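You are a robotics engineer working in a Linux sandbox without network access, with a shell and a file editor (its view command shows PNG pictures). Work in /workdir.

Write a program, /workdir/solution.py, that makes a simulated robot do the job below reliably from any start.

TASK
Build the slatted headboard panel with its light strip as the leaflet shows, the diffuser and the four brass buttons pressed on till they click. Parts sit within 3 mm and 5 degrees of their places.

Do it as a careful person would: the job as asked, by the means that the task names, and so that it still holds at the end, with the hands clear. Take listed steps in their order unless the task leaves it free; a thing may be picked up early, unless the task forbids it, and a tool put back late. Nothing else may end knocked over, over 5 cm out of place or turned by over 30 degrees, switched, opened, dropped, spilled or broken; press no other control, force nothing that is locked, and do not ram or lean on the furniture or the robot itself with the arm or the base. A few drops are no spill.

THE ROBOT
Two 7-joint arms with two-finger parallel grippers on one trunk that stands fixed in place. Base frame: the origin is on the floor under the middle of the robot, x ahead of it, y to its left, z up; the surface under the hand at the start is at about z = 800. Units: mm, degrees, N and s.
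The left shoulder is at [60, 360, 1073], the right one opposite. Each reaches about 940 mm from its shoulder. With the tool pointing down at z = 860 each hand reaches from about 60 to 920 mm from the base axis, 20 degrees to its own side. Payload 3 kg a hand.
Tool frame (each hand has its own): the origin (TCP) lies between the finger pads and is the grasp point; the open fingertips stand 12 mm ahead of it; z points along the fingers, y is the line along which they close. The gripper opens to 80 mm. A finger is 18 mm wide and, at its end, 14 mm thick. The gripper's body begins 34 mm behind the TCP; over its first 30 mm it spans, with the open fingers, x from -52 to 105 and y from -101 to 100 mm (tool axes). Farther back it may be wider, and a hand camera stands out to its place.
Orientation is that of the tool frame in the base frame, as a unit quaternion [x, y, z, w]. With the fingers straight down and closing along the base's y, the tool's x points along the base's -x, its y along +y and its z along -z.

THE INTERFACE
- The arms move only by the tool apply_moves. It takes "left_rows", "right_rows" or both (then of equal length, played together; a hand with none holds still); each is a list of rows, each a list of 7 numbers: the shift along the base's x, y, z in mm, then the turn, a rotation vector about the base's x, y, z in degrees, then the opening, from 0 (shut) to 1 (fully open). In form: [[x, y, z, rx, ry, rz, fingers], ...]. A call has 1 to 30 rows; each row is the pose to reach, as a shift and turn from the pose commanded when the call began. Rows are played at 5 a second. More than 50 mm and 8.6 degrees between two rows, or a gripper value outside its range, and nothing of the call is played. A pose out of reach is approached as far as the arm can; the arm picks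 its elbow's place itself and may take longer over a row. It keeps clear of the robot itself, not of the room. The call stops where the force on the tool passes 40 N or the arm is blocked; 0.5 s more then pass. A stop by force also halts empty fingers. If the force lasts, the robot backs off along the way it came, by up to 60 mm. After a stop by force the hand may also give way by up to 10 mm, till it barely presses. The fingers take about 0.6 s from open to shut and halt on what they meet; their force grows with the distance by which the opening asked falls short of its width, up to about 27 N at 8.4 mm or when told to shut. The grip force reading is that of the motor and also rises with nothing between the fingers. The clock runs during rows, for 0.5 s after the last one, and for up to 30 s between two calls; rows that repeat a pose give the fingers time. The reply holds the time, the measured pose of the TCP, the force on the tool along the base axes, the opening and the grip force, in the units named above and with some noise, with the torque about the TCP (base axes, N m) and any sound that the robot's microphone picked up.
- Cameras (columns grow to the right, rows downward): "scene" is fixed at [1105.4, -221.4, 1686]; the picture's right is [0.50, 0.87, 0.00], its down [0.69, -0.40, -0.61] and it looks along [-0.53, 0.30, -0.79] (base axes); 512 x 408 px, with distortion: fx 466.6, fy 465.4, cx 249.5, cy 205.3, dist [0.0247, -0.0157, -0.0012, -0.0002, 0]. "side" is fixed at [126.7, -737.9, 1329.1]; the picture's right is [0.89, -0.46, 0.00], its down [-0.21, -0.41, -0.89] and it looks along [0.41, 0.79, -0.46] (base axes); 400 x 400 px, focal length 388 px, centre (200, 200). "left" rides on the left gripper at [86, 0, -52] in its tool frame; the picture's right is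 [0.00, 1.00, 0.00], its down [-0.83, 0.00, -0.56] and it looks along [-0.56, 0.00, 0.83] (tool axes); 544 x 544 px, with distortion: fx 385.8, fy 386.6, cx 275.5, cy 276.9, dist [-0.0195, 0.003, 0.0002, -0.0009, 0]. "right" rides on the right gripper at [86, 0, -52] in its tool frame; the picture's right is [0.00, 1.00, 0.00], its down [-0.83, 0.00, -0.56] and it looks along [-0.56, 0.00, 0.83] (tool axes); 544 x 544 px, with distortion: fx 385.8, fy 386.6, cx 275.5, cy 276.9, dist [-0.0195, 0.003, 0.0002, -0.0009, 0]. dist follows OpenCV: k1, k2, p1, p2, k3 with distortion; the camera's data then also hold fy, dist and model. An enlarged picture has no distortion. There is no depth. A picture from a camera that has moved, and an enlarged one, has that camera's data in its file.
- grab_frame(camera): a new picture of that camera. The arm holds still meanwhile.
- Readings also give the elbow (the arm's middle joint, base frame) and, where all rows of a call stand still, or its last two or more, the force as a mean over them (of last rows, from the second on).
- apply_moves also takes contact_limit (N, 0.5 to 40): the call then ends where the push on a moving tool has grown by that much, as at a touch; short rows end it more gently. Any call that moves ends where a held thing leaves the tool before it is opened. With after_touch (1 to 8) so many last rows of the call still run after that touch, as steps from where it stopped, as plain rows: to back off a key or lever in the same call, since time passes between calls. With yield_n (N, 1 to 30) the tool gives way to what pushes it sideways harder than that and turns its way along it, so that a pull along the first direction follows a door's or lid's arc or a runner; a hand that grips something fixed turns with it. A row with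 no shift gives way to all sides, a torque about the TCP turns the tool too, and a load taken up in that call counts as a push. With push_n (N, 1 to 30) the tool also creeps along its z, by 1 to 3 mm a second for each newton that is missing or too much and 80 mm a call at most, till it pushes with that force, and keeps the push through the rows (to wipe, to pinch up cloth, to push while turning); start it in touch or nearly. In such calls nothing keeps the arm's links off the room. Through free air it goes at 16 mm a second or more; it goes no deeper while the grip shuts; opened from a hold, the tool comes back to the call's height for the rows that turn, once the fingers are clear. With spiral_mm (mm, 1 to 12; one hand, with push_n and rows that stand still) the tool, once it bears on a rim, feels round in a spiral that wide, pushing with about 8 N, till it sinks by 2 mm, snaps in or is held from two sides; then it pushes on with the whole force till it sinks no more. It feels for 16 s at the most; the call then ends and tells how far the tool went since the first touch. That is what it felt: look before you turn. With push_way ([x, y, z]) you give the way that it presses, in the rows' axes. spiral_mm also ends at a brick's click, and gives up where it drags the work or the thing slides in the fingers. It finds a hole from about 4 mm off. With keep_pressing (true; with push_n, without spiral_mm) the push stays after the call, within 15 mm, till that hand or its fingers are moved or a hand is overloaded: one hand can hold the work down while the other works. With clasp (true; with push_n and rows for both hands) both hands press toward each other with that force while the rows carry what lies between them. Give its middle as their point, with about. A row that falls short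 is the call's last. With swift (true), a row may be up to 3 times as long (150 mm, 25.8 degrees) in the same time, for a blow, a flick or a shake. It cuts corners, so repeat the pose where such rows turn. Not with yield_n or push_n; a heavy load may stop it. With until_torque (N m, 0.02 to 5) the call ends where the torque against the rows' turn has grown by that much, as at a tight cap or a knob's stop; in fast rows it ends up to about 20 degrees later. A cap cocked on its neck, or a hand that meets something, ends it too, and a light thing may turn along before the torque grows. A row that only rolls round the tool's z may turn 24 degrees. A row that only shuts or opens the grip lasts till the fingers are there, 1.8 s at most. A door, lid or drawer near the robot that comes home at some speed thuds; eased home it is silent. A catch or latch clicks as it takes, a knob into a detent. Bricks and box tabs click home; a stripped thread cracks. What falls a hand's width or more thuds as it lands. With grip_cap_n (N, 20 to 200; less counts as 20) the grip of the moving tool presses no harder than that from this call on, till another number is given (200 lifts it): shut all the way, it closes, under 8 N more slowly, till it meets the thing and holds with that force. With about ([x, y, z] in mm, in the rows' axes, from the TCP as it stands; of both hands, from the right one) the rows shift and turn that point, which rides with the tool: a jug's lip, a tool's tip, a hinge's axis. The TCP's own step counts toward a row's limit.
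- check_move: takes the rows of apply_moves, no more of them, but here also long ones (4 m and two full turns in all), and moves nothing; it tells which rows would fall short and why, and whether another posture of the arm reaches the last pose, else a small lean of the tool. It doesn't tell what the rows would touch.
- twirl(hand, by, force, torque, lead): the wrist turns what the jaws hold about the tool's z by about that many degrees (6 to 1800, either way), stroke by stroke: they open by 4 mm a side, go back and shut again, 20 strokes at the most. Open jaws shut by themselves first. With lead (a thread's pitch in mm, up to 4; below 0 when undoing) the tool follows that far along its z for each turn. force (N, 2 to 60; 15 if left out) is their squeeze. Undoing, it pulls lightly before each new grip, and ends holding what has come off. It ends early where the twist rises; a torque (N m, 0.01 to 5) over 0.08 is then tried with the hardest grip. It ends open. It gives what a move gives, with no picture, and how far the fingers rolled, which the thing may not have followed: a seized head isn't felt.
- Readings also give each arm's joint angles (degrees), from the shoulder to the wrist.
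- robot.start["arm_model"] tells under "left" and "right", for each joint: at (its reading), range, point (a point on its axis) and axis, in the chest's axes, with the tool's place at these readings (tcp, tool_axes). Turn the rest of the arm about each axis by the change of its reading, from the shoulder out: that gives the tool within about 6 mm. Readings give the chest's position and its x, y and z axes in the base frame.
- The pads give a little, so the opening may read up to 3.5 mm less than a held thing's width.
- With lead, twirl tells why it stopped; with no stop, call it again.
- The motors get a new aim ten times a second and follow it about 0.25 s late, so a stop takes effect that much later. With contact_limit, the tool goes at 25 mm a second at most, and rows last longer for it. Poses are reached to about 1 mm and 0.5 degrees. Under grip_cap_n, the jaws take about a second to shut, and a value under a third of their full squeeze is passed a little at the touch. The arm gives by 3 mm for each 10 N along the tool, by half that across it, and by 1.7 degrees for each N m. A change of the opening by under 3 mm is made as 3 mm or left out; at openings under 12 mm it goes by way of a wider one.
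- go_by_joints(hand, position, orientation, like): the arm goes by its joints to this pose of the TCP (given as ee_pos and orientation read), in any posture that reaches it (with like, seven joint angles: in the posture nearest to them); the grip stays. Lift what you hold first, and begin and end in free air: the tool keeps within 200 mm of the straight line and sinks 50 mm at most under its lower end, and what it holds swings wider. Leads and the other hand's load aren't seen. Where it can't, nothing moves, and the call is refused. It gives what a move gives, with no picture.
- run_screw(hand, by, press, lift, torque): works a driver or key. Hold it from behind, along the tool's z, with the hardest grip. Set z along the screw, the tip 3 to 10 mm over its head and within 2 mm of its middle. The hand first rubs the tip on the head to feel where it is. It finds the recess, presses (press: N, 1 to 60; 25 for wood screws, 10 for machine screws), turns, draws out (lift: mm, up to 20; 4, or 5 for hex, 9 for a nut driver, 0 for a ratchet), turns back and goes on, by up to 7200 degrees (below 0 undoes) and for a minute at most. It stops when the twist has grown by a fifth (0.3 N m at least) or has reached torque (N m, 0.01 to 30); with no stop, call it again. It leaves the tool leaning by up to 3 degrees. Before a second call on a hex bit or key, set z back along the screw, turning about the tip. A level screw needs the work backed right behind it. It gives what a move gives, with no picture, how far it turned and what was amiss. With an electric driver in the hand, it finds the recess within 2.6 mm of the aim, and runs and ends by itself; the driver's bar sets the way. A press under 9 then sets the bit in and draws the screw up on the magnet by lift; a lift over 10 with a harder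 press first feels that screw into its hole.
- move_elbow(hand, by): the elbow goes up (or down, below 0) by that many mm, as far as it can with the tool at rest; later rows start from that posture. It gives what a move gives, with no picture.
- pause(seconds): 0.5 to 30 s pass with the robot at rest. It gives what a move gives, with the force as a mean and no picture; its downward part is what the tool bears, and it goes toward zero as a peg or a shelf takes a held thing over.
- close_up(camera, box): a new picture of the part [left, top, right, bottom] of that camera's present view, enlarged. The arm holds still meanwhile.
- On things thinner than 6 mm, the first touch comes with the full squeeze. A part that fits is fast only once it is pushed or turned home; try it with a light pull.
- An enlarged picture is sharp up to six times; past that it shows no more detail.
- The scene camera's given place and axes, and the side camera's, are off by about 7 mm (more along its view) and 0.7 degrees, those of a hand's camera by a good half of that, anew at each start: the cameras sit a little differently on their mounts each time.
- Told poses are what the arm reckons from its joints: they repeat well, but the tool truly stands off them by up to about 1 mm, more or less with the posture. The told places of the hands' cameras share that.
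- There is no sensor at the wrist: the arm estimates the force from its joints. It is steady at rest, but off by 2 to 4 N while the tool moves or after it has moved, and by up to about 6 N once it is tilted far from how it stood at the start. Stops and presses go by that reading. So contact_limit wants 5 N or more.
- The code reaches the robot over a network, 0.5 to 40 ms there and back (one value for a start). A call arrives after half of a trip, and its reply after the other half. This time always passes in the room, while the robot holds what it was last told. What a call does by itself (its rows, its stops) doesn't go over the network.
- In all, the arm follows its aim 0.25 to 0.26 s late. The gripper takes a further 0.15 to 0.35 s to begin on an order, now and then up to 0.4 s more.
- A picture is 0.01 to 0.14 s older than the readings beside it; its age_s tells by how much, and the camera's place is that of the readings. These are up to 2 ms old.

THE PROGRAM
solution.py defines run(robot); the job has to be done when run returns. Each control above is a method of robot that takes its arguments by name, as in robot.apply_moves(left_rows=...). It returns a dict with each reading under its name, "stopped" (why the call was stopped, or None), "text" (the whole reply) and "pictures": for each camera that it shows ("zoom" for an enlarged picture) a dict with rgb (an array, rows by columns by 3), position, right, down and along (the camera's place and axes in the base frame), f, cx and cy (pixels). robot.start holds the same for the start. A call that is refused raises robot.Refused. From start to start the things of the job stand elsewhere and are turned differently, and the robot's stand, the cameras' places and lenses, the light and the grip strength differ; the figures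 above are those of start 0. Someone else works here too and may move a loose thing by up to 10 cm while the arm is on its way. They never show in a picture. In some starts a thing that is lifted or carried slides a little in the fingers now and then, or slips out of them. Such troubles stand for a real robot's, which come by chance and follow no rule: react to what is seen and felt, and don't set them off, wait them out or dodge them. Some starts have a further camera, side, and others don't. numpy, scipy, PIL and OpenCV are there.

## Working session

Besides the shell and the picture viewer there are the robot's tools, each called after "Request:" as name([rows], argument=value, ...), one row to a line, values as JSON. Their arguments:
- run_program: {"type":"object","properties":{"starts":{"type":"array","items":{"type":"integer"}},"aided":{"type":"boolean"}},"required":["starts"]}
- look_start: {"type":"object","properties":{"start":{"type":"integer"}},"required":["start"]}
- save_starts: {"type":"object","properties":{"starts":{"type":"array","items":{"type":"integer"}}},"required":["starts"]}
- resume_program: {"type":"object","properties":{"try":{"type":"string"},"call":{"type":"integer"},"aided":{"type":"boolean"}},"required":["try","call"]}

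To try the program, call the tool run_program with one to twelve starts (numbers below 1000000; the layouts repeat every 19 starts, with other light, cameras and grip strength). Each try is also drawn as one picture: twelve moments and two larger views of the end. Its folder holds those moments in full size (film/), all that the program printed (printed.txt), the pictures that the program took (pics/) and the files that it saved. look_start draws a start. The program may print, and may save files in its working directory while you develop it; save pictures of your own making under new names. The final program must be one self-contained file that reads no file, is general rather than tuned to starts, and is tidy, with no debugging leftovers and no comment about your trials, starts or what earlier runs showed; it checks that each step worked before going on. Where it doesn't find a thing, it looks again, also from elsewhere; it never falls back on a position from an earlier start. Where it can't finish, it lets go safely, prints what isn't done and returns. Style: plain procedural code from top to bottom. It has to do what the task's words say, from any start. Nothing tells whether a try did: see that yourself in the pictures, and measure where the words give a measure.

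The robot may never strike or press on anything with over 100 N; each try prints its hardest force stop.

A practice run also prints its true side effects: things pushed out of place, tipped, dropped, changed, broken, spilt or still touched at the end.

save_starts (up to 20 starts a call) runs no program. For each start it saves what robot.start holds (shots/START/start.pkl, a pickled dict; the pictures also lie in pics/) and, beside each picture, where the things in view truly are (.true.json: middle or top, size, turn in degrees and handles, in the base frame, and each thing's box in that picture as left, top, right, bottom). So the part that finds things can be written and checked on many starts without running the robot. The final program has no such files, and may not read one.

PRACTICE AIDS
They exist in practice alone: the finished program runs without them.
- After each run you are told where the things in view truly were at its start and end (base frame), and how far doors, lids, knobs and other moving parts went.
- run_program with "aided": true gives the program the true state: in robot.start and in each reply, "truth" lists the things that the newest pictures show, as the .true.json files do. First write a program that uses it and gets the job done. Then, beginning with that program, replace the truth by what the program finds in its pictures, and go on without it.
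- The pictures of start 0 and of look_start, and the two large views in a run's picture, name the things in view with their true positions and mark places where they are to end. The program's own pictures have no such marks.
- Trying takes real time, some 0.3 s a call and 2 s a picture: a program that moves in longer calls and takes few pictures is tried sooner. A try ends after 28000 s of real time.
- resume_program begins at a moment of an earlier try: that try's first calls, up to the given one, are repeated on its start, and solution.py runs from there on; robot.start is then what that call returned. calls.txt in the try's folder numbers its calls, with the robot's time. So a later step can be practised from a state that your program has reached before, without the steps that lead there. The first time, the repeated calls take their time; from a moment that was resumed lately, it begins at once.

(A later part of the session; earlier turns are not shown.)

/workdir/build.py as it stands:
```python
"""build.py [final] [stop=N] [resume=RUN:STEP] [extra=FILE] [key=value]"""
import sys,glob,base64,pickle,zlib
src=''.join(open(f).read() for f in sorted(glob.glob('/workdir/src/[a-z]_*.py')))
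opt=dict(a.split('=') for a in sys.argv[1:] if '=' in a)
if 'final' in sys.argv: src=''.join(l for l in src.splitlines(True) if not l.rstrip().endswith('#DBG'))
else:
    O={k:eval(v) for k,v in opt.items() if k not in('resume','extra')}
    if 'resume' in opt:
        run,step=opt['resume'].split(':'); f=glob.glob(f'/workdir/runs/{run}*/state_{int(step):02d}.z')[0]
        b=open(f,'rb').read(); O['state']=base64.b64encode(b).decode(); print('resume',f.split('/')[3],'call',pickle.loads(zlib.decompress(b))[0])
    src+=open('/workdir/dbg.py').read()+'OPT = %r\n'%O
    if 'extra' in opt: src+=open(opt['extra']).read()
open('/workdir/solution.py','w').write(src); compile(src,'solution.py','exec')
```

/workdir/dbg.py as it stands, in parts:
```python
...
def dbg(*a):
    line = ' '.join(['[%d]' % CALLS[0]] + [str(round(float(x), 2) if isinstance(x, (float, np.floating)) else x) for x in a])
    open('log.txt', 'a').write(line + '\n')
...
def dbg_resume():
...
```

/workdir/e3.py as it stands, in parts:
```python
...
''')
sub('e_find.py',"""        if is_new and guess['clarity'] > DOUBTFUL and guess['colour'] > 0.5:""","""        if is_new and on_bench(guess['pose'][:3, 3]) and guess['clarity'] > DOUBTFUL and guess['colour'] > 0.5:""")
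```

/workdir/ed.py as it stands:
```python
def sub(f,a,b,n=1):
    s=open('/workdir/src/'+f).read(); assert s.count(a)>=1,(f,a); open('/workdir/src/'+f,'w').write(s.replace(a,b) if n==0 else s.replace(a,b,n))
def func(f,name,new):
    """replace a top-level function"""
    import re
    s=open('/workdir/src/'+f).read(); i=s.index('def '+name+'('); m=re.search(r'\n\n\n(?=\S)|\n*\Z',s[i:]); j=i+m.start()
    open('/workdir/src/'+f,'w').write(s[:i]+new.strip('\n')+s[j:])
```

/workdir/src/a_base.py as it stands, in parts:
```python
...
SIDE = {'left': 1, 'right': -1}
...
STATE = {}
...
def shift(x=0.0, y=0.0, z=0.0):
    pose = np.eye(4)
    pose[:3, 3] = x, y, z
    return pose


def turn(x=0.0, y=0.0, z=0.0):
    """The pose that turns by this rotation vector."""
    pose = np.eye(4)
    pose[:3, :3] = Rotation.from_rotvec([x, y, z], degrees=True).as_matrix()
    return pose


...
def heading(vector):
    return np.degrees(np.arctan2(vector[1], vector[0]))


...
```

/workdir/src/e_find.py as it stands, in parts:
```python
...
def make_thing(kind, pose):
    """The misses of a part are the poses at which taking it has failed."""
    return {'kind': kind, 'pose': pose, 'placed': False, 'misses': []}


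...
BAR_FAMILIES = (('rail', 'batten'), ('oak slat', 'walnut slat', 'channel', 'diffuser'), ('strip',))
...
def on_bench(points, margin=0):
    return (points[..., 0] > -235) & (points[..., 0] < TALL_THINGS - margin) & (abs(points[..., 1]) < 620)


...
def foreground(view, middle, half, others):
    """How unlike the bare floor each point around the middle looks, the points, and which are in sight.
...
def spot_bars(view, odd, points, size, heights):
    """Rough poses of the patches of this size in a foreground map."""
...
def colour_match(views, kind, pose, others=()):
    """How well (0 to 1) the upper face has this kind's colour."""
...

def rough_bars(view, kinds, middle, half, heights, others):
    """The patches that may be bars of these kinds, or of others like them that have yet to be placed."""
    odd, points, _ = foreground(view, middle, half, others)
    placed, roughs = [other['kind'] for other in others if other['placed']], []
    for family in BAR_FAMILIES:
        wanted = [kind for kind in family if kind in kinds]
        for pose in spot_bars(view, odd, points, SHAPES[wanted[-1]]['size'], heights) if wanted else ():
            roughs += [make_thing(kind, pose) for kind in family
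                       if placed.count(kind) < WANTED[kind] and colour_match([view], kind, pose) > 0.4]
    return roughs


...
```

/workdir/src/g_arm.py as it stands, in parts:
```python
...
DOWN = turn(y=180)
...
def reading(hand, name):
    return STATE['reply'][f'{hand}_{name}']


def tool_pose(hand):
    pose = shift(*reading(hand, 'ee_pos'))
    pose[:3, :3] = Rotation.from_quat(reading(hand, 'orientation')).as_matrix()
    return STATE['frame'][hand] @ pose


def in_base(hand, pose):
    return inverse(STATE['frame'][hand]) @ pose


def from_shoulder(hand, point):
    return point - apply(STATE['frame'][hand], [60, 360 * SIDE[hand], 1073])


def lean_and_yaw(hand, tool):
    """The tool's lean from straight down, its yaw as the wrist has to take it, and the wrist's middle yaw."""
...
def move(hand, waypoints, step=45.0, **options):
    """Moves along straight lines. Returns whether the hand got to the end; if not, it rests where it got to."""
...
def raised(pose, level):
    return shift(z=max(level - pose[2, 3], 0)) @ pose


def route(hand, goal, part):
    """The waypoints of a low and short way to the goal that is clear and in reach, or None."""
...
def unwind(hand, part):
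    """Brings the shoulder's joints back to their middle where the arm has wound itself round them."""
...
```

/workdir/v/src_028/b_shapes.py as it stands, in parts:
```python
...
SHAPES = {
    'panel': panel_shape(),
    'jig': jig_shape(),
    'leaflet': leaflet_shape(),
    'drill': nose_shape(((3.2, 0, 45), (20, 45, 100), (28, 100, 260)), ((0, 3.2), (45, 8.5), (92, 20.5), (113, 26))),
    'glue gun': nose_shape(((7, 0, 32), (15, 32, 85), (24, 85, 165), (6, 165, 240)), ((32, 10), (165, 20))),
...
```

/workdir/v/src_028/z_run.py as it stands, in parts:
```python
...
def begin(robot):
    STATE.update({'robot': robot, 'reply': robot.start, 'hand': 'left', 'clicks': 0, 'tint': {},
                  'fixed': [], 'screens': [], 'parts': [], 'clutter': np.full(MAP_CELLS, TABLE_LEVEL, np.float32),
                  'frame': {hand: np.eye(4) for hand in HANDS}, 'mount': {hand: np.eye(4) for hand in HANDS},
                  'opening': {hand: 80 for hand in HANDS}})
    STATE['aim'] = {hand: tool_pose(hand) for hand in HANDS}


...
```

```bash
cd /workdir && pkill -f t41.py; export OMP_NUM_THREADS=1; cat > e4.py <<'E'
from ed import *
func('e_find.py','rough_bars','''
def rough_bars(view, kinds, middle, half, heights, others):
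    """The patches that have the size and the colour of bars of these kinds."""
    (odd, points, _), roughs = foreground(view, middle, half, others), []
    for family in BAR_FAMILIES:
        wanted = [kind for kind in family if kind in kinds]
        for pose in spot_bars(view, odd, points, SHAPES[wanted[-1]]['size'], heights) if wanted else ():
            roughs += [make_thing(kind, pose) for kind in wanted if colour_match([view], kind, pose) > 0.4]
    return roughs
''')
sub('e_find.py',"(points[..., 0] > -235)","(points[..., 0] > -215)")
E
python e4.py; grep -n "foreground(" src/*.py; (timeout 3000 python t41.py 028_start140 028_start13[678] > v/o1.txt 2>&1 &) ; (timeout 3000 python t41.py 028_start139 028_start14[1234] > v/o2.txt 2>&1 &); sleep 575; cat v/o1.txt v/o2.txt
```

```text
src/e_find.py:134:def foreground(view, middle, half, others):
src/e_find.py:253:    (odd, points, _), roughs = foreground(view, middle, half, others), []
136 0047 OLD str(145,-150,-3 t165|0.53) str(159,-142,-10 t162|0.49) NEW str(152,-170,-2 t95|0.51) str(158,-141,-10 t155|0.46)
136 0101 OLD cha(-95,648,-13 t89|0.57) cha(105,649,-14 t0|0.53) NEW
136 0302 OLD wal(-230,186,-10 t0|0.55) NEW
028_start136 16 146s
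137 0042 OLD str(236,-242,-18 t90|0.46) NEW
137 0046 OLD str(-214,182,-21 t88|0.73) str(119,153,28 t155|0.64) str(154,176,-4 t16|0.53) str(159,-168,-4 t12|0.47) NEW str(-214,-130,-17 t89|0.59) str(151,180,-4 t14|0.52) str(163,-162,-5 t11|0.50)
137 0143 OLD str(-214,30,-21 t88|0.73) str(-214,132,-20 t87|0.65) NEW
028_start137 18 161s
138 0023 OLD str(140,70,-3 t100|0.46) NEW cha(162,87,-4 t105|0.57) cha(125,95,4 t115|0.51) str(112,91,40 t155|0.52)
138 0046 OLD str(-214,-161,-11 t87|0.73) wal(-229,-236,-10 t0|0.59) str(135,165,-1 t87|0.57) str(153,159,-4 t15|0.48) NEW wal(-197,369,1 t0|0.84) str(-214,-124,-14 t88|0.62) str(136,171,-1 t97|0.53) str(150,164,-2 t15|0.49)
138 0078 OLD wal(-229,-343,-10 t3|0.53) NEW
138 0127 OLD str(-214,64,-20 t84|0.67) NEW
138 0152 OLD wal(-221,-139,-11 t0|0.47) NEW
138 0204 OLD NEW wal(-197,369,1 t0|0.53)
028_start138 16 148s
140 0024 OLD dif(-130,421,3 t179|0.82) str(-165,445,-6 t90|0.54) NEW cha(-130,421,-1 t1|0.79) str(-133,106,1 t84|0.48)
140 0047 OLD cha(140,156,15 t23|0.46) NEW
139 0047 OLD str(-214,-234,-7 t92|0.70) str(149,-140,-5 t159|0.46) NEW
139 0099 OLD NEW cha(-61,458,-4 t16|0.78)
139 0107 OLD NEW cha(-62,459,-4 t14|0.75)
139 0119 OLD NEW cha(-62,459,-4 t14|0.76)
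139 0127 OLD cha(109,656,-14 t144|0.53) NEW
139 0151 OLD str(-215,96,-18 t88|0.66) NEW
139 0305 OLD wal(-224,217,-10 t0|0.45) NEW
028_start139 23 140s
141 0024 OLD str(124,104,4 t63|0.80) str(106,103,6 t90|0.60) NEW
141 0053 OLD NEW str(139,114,-9 t61|0.58)
141 0057 OLD str(215,-419,-18 t90|0.52) str(180,-304,-18 t179|0.47) NEW str(189,-456,-18 t90|0.53) str(213,-433,-17 t90|0.53) str(175,-305,-18 t90|0.48)
141 0081 OLD str(152,-408,14 t143|0.70) str(142,-442,-18 t91|0.55) NEW str(-213,-135,-24 t65|0.65) str(201,-426,-18 t0|0.58) str(206,-458,-17 t90|0.56) str(152,-408,14 t143|0.56) str(147,-446,-18 t179|0.54)
141 0144 OLD str(-216,141,-19 t105|0.47) NEW
141 0163 OLD str(-167,12,-6 t90|0.47) NEW
141 0228 OLD NEW oak(-120,482,-14 t89|0.82)
028_start141 28 204s
142 0042 OLD str(114,88,39 t91|0.47) wal(-228,-409,-16 t15|0.51) NEW str(115,90,37 t23|0.50)
142 0046 OLD str(-214,207,-23 t88|0.70) str(-214,-196,-15 t88|0.73) str(119,144,33 t130|0.67) wal(-229,-190,-10 t1|0.56) str(127,-117,38 t89|0.46) NEW wal(-116,466,0 t6|0.70) str(-213,241,-19 t76|0.70) str(-214,-125,-23 t84|0.62) str(167,-133,-5 t91|0.54) str(119,144,33 t130|0.53) str(136,-120,33 t87|0.48)
142 0074 OLD wal(-229,-339,-10 t3|0.52) NEW
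142 0124 OLD str(-214,35,-18 t86|0.70) NEW str(-214,1,-18 t86|0.71)
142 0148 OLD wal(-226,-138,-10 t1|0.46) NEW
142 0199 OLD wal(-122,462,3 t6|0.53) NEW wal(-117,461,2 t6|0.63)
142 0264 OLD wal(-229,180,-16 t8|0.60) NEW
028_start142 20 189s
```

```bash
cd /workdir && cat v/o1.txt v/o2.txt | grep -E "^(14[034])|028_start14" | cut -c1-220; ps aux | grep t41 | grep -v grep | wc -l; grep -n "def on_bench" -A2 src/e_find.py
```

```text
140 0024 OLD dif(-130,421,3 t179|0.82) str(-165,445,-6 t90|0.54) NEW cha(-130,421,-1 t1|0.79) str(-133,106,1 t84|0.48)
140 0047 OLD cha(140,156,15 t23|0.46) NEW
140 0127 OLD cha(-225,42,-15 t117|0.51) NEW
140 0148 OLD cha(-218,-156,-9 t91|0.55) NEW
140 0187 OLD NEW cha(154,-184,-6 t25|0.48)
028_start140 30 285s
028_start141 28 204s
028_start142 20 189s
143 0046 OLD str(140,164,-2 t18|0.48) str(132,148,27 t96|0.48) NEW str(-213,232,-21 t76|0.69) str(-214,-124,-16 t88|0.64) str(150,180,-3 t12|0.52)
143 0131 OLD NEW str(-214,-5,-20 t85|0.65)
143 0305 OLD wal(-223,257,-9 t1|0.50) NEW
028_start143 18 150s
144 0023 OLD NEW cha(156,92,0 t10|0.47)
144 0042 OLD str(265,-224,-20 t71|0.56) NEW str(247,-222,-16 t65|0.50)
144 0047 OLD str(-214,-176,-7 t95|0.75) str(151,-171,-3 t93|0.55) str(164,-153,-11 t111|0.56) str(132,-123,32 t91|0.48) NEW str(-214,81,-12 t91|0.62) str(144,-155,-3 t166|0.57) str(158,-158,-11 t110|0.53) str(153,-120,-3
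144 0141 OLD str(-214,23,-20 t84|0.75) NEW
028_start144 17 139s
0
126:def on_bench(points, margin=0):
127-    return (points[..., 0] > -215) & (points[..., 0] < TALL_THINGS - margin) & (abs(points[..., 1]) < 620)
128-
```

```bash
cd /workdir && python - <<'E'
from ed import *
sub('e_find.py',"(points[..., 0] > -215)","(points[..., 0] > -208)")
E
cat > x_unw.py <<'E'

def run(robot):
    begin(robot); dbg_resume()
    STATE['hand'] = 'right'; STATE['opening']['right'] = 0
    STATE['parts'] = [p for p in STATE['parts'] if p['placed'] or p['kind'] != 'oak slat']
    r = STATE['robot']; g = r.r.go_by_joints
    class R:
        Refused = r.Refused
        def __getattr__(s, n): return getattr(r, n)
        def go_by_joints(s, **k):
            try: return r.go_by_joints(**k)
            except r.Refused as e: print('refused', e, k['like']); raise
    STATE['robot'] = R()
    print(reading('right', 'joint angles'), tool_pose('right')[:3, 3])
    unwind('right', None)
    print(reading('right', 'joint angles'), tool_pose('right')[:3, 3], reading('right', 'finger_gap'))
E
python build.py resume=028_start141:8 at=356 extra=x_unw.py
```

```text
resume 028_start141 call 310
```

Request:
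resume_program(try="028_start141", call=356)

```text
start 141: the program ran to its end; ended at 724 s after 4 calls; force stops 0; side effects: slats slat6 is still touched; picture: runs/029_start141/film.png
truly, at the start (base frame, mm): notched batten middle [602.0, -170.0, 822.0], turned 0.0 degrees; oak capping rail middle [602.0, -280.0, 831.0], turned 0.0 degrees; notched batten middle [602.0, -223.0, 822.0], turned 0.0 degrees; oak capping rail middle [602.0, -342.0, 831.0], turned 0.0 degrees; walnut slat middle [472.0, 305.0, 825.0], turned 0.0 degrees; oak slat middle [511.0, 511.0, 810.0], turned -83.0 degrees; oak slat middle [574.0, 305.0, 825.0], turned 0.0 degrees; oak slat middle [625.0, 305.0, 825.0], turned 0.0 degrees; walnut slat middle [676.0, 305.0, 825.0], turned 0.0 degrees; oak slat middle [808.0, 336.0, 814.0], turned 14.0 degrees; aluminium light channel middle [658.0, 486.0, 820.0], turned 162.0 degrees; light strip middle [472.0, 118.0, 817.0], turned 0.0 degrees; opal diffuser middle [472.0, -58.0, 816.0], turned 0.0 degrees; brass cover button middle [481.0, -441.0, 807.0], turned -136.0 degrees; brass cover button middle [528.0, -428.0, 809.0], turned -1.0 degrees; brass cover button middle [658.0, -440.0, 807.0], turned 124.0 degrees
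truly, at the end (base frame, mm): notched batten middle [675.0, 30.0, 834.0], turned -90.0 degrees; oak capping rail middle [602.0, -280.0, 831.0], turned 0.0 degrees; notched batten middle [585.0, 30.0, 834.0], turned 90.0 degrees; oak capping rail middle [602.0, -342.0, 831.0], turned 0.0 degrees; walnut slat middle [472.0, 305.0, 825.0], turned 0.0 degrees; oak slat middle [439.0, -11.0, 960.0], turned -90.0 degrees; oak slat middle [631.0, -6.0, 842.0], turned -90.0 degrees; oak slat middle [630.0, -78.0, 842.0], turned -90.0 degrees; walnut slat middle [676.0, 305.0, 825.0], turned 0.0 degrees; oak slat middle [630.0, 66.0, 842.0], turned 90.0 degrees; aluminium light channel middle [631.0, 30.0, 838.0], turned 90.0 degrees; light strip middle [631.0, 29.0, 847.0], turned -90.0 degrees; opal diffuser middle [631.0, 30.0, 852.0], turned 90.0 degrees; brass cover button middle [481.0, -441.0, 807.0], turned -136.0 degrees; brass cover button middle [528.0, -428.0, 809.0], turned -1.0 degrees; brass cover button middle [658.0, -440.0, 807.0], turned 124.0 degrees
[154.0, -16.7, -112.5, 124.7, -20.1, 50.6, -125.7] [-148.68  -42.57  151.55]
refused it found no way there; nothing moved [39.52440137989798, 10.0, 0.0, 124.7, 0.0, 50.8, -125.1]
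refused it found no way there; nothing moved [96.262200689949, -3.75, -55.7, 124.7, -10.5, 50.8, -125.1]
refused it found no way there; nothing moved [39.52440137989798, 10.0, 0.0, 124.7, 0.0, 50.8, -125.1]
[153.0, -17.5, -111.4, 124.7, -21.0, 50.8, -125.1] [-148.58  -42.57  151.35] 19.3
```

```bash
cd /workdir && cat > x_unw.py <<'E'

def run(robot):
    begin(robot); dbg_resume()
    hand = STATE['hand'] = 'right'; STATE['opening']['right'] = 0
    def J(): return np.array(reading(hand, 'joint angles'))
    def go(pose, like, tag):
        pose = in_base(hand, pose)
        try:
            STATE['reply'] = robot.go_by_joints(hand=hand, position=pose[:3, 3].tolist(), orientation=Rotation.from_matrix(pose[:3, :3]).as_quat().tolist(), like=list(map(float, like)))
            print(tag, 'ok', J(), tool_pose(hand)[:3, 3]); STATE['aim'][hand] = tool_pose(hand); return True
        except robot.Refused as e: print(tag, 'refused')
    here = tool_pose(hand); j = J(); print(j)
    want = np.array([39.5, 10, 0, j[3], 0, j[5], j[6]])
    for tag, pose, like in [('j7', here, want + [0,0,0,0,0,0,-50]), ('up60', shift(z=60) @ here, want), ('out80', shift(x=80) @ here, want), ('out80up', shift(80,0,60) @ here, want),
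                            ('side', shift(y=-150) @ here, want), ('yaw', here @ turn(z=40), want), ('yaw-', here @ turn(z=-40), want), ('.25', here, j + .25 * (want - j))]:
        if go(pose, like, tag) and abs(J()[2]) < 50: break
E
python build.py resume=028_start141:8 at=356 extra=x_unw.py
```

```text
resume 028_start141 call 310
```

Request:
resume_program(try="028_start141", call=356)

```text
start 141: the program ran to its end; ended at 726 s after 5 calls; force stops 0; side effects: slats slat6 is still touched; picture: runs/030_start141/film.png
truly, at the start (base frame, mm): notched batten middle [602.0, -170.0, 822.0], turned 0.0 degrees; oak capping rail middle [602.0, -280.0, 831.0], turned 0.0 degrees; notched batten middle [602.0, -223.0, 822.0], turned 0.0 degrees; oak capping rail middle [602.0, -342.0, 831.0], turned 0.0 degrees; walnut slat middle [472.0, 305.0, 825.0], turned 0.0 degrees; oak slat middle [511.0, 511.0, 810.0], turned -83.0 degrees; oak slat middle [574.0, 305.0, 825.0], turned 0.0 degrees; oak slat middle [625.0, 305.0, 825.0], turned 0.0 degrees; walnut slat middle [676.0, 305.0, 825.0], turned 0.0 degrees; oak slat middle [808.0, 336.0, 814.0], turned 14.0 degrees; aluminium light channel middle [658.0, 486.0, 820.0], turned 162.0 degrees; light strip middle [472.0, 118.0, 817.0], turned 0.0 degrees; opal diffuser middle [472.0, -58.0, 816.0], turned 0.0 degrees; brass cover button middle [481.0, -441.0, 807.0], turned -136.0 degrees; brass cover button middle [528.0, -428.0, 809.0], turned -1.0 degrees; brass cover button middle [658.0, -440.0, 807.0], turned 124.0 degrees
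truly, at the end (base frame, mm): notched batten middle [675.0, 30.0, 834.0], turned -90.0 degrees; oak capping rail middle [602.0, -280.0, 831.0], turned 0.0 degrees; notched batten middle [585.0, 30.0, 834.0], turned 90.0 degrees; oak capping rail middle [602.0, -342.0, 831.0], turned 0.0 degrees; walnut slat middle [472.0, 305.0, 825.0], turned 0.0 degrees; oak slat middle [439.0, -162.0, 961.0], turned -90.0 degrees; oak slat middle [631.0, -6.0, 842.0], turned -90.0 degrees; oak slat middle [630.0, -78.0, 842.0], turned -90.0 degrees; walnut slat middle [676.0, 305.0, 825.0], turned 0.0 degrees; oak slat middle [630.0, 66.0, 842.0], turned 90.0 degrees; opal diffuser middle [631.0, 30.0, 852.0], turned 90.0 degrees; brass cover button middle [481.0, -441.0, 807.0], turned -136.0 degrees; brass cover button middle [528.0, -428.0, 809.0], turned -1.0 degrees; brass cover button middle [658.0, -440.0, 807.0], turned 124.0 degrees; brass cover button middle [728.0, -453.0, 807.0], turned -83.0 degrees; headboard kit board middle [590.0, 30.0, 810.0], turned -90.0 degrees
[ 154.   -16.7 -112.5  124.7  -20.1   50.6 -125.7]
j7 refused
up60 refused
out80 refused
out80up refused
side ok [  47.1   -6.6  -22.   141.1   -3.3   45.3 -151.9] [-149.06 -192.97  151.76]
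```

```bash
cd /workdir && cat > e2.py <<'E'
from ed import *
func('g_arm.py','unwind','''
def unwind(hand, part):
    """Brings the shoulder's joints back to their middle where the arm has wound itself round them."""
    if abs(reading(hand, 'joint angles')[2]) < 50:
        return
    x, y, z = STATE['aim'][hand][:3, 3]
    level = shift(min(x, 20), y, max(z, 130)) @ turn(z=lean_and_yaw(hand, STATE['aim'][hand])[1]) @ DOWN
    ways = route(hand, level, part) or route(hand, raised(STATE['aim'][hand], 130), part)
    if not ways or not move(hand, ways):
        return
    joints, aside = reading(hand, 'joint angles'), shift(y=150 * SIDE[hand]) @ STATE['aim'][hand]
    for goal in [STATE['aim'][hand]] + [aside] * (len(route(hand, aside, part) or ()) == 1):
        pose, swing = in_base(hand, goal), -SIDE[hand] * float(heading(from_shoulder(hand, goal[:3, 3])))
        with suppress(STATE['robot'].Refused):
            STATE['reply'] = STATE['robot'].go_by_joints(
                hand=hand, position=pose[:3, 3].tolist(), like=[swing, 10, 0, joints[3], 0, joints[5], joints[6]],
                orientation=Rotation.from_matrix(pose[:3, :3]).as_quat().tolist())
            break
    dbg('UNWIND', hand, goal is aside, joints, reading(hand, 'joint angles'))  #DBG
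    STATE['aim'][hand] = tool_pose(hand)
''')
E
python e2.py; cat > x_unw.py <<'E'

def run(robot):
    begin(robot); dbg_resume()
    STATE['hand'] = 'right'; STATE['opening']['right'] = 0
    print(reading('right', 'joint angles'), tool_pose('right')[:3, 3])
    unwind('right', None)
    print(reading('right', 'joint angles'), tool_pose('right')[:3, 3], reading('right', 'finger_gap'))
E
python build.py resume=028_start141:8 at=356 extra=x_unw.py
```

```text
resume 028_start141 call 310
```

Request:
resume_program(try="028_start141", call=356)

```text
start 141: the program ran to its end; ended at 727 s after 3 calls; force stops 0; side effects: slats slat6 is still touched; picture: runs/031_start141/film.png
truly, at the start (base frame, mm): notched batten middle [602.0, -170.0, 822.0], turned 0.0 degrees; oak capping rail middle [602.0, -280.0, 831.0], turned 0.0 degrees; notched batten middle [602.0, -223.0, 822.0], turned 0.0 degrees; oak capping rail middle [602.0, -342.0, 831.0], turned 0.0 degrees; walnut slat middle [472.0, 305.0, 825.0], turned 0.0 degrees; oak slat middle [511.0, 511.0, 810.0], turned -83.0 degrees; oak slat middle [574.0, 305.0, 825.0], turned 0.0 degrees; oak slat middle [625.0, 305.0, 825.0], turned 0.0 degrees; walnut slat middle [676.0, 305.0, 825.0], turned 0.0 degrees; oak slat middle [808.0, 336.0, 814.0], turned 14.0 degrees; aluminium light channel middle [658.0, 486.0, 820.0], turned 162.0 degrees; light strip middle [472.0, 118.0, 817.0], turned 0.0 degrees; opal diffuser middle [472.0, -58.0, 816.0], turned 0.0 degrees; brass cover button middle [481.0, -441.0, 807.0], turned -136.0 degrees; brass cover button middle [528.0, -428.0, 809.0], turned -1.0 degrees; brass cover button middle [658.0, -440.0, 807.0], turned 124.0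 degrees
truly, at the end (base frame, mm): notched batten middle [675.0, 30.0, 834.0], turned -90.0 degrees; oak capping rail middle [602.0, -280.0, 831.0], turned 0.0 degrees; notched batten middle [585.0, 30.0, 834.0], turned 90.0 degrees; oak capping rail middle [602.0, -342.0, 831.0], turned 0.0 degrees; walnut slat middle [472.0, 305.0, 825.0], turned 0.0 degrees; oak slat middle [439.0, -162.0, 961.0], turned -90.0 degrees; oak slat middle [631.0, -6.0, 842.0], turned -90.0 degrees; oak slat middle [630.0, -78.0, 842.0], turned -90.0 degrees; walnut slat middle [676.0, 305.0, 825.0], turned 0.0 degrees; oak slat middle [630.0, 66.0, 842.0], turned 90.0 degrees; opal diffuser middle [631.0, 30.0, 852.0], turned 90.0 degrees; brass cover button middle [481.0, -441.0, 807.0], turned -136.0 degrees; brass cover button middle [528.0, -428.0, 809.0], turned -1.0 degrees; brass cover button middle [658.0, -440.0, 807.0], turned 124.0 degrees; brass cover button middle [728.0, -453.0, 807.0], turned -83.0 degrees; headboard kit board middle [590.0, 30.0, 810.0], turned -90.0 degrees
[154.0, -16.7, -112.5, 124.7, -20.1, 50.6, -125.7] [-148.68  -42.57  151.55]
[45.6, -6.7, -20.4, 141.5, -3.2, 44.7, -152.0] [-148.86 -192.97  151.26] 19.3
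```

```bash
cd /workdir && python build.py final && python unused.py && for f in src/*.py; do awk -v f=$f 'length($0)>120 && $0 !~ /#DBG$/ {print f":"NR": "length($0)": "$0}' $f; done; python build.py; cp -r src v/src_032
```

```text
unused top ['run']
src/h_survey.py:235: 121:     """A loose part of this kind, freshly measured, or None. A doubtful one is taken only after a search of the bench."""
```

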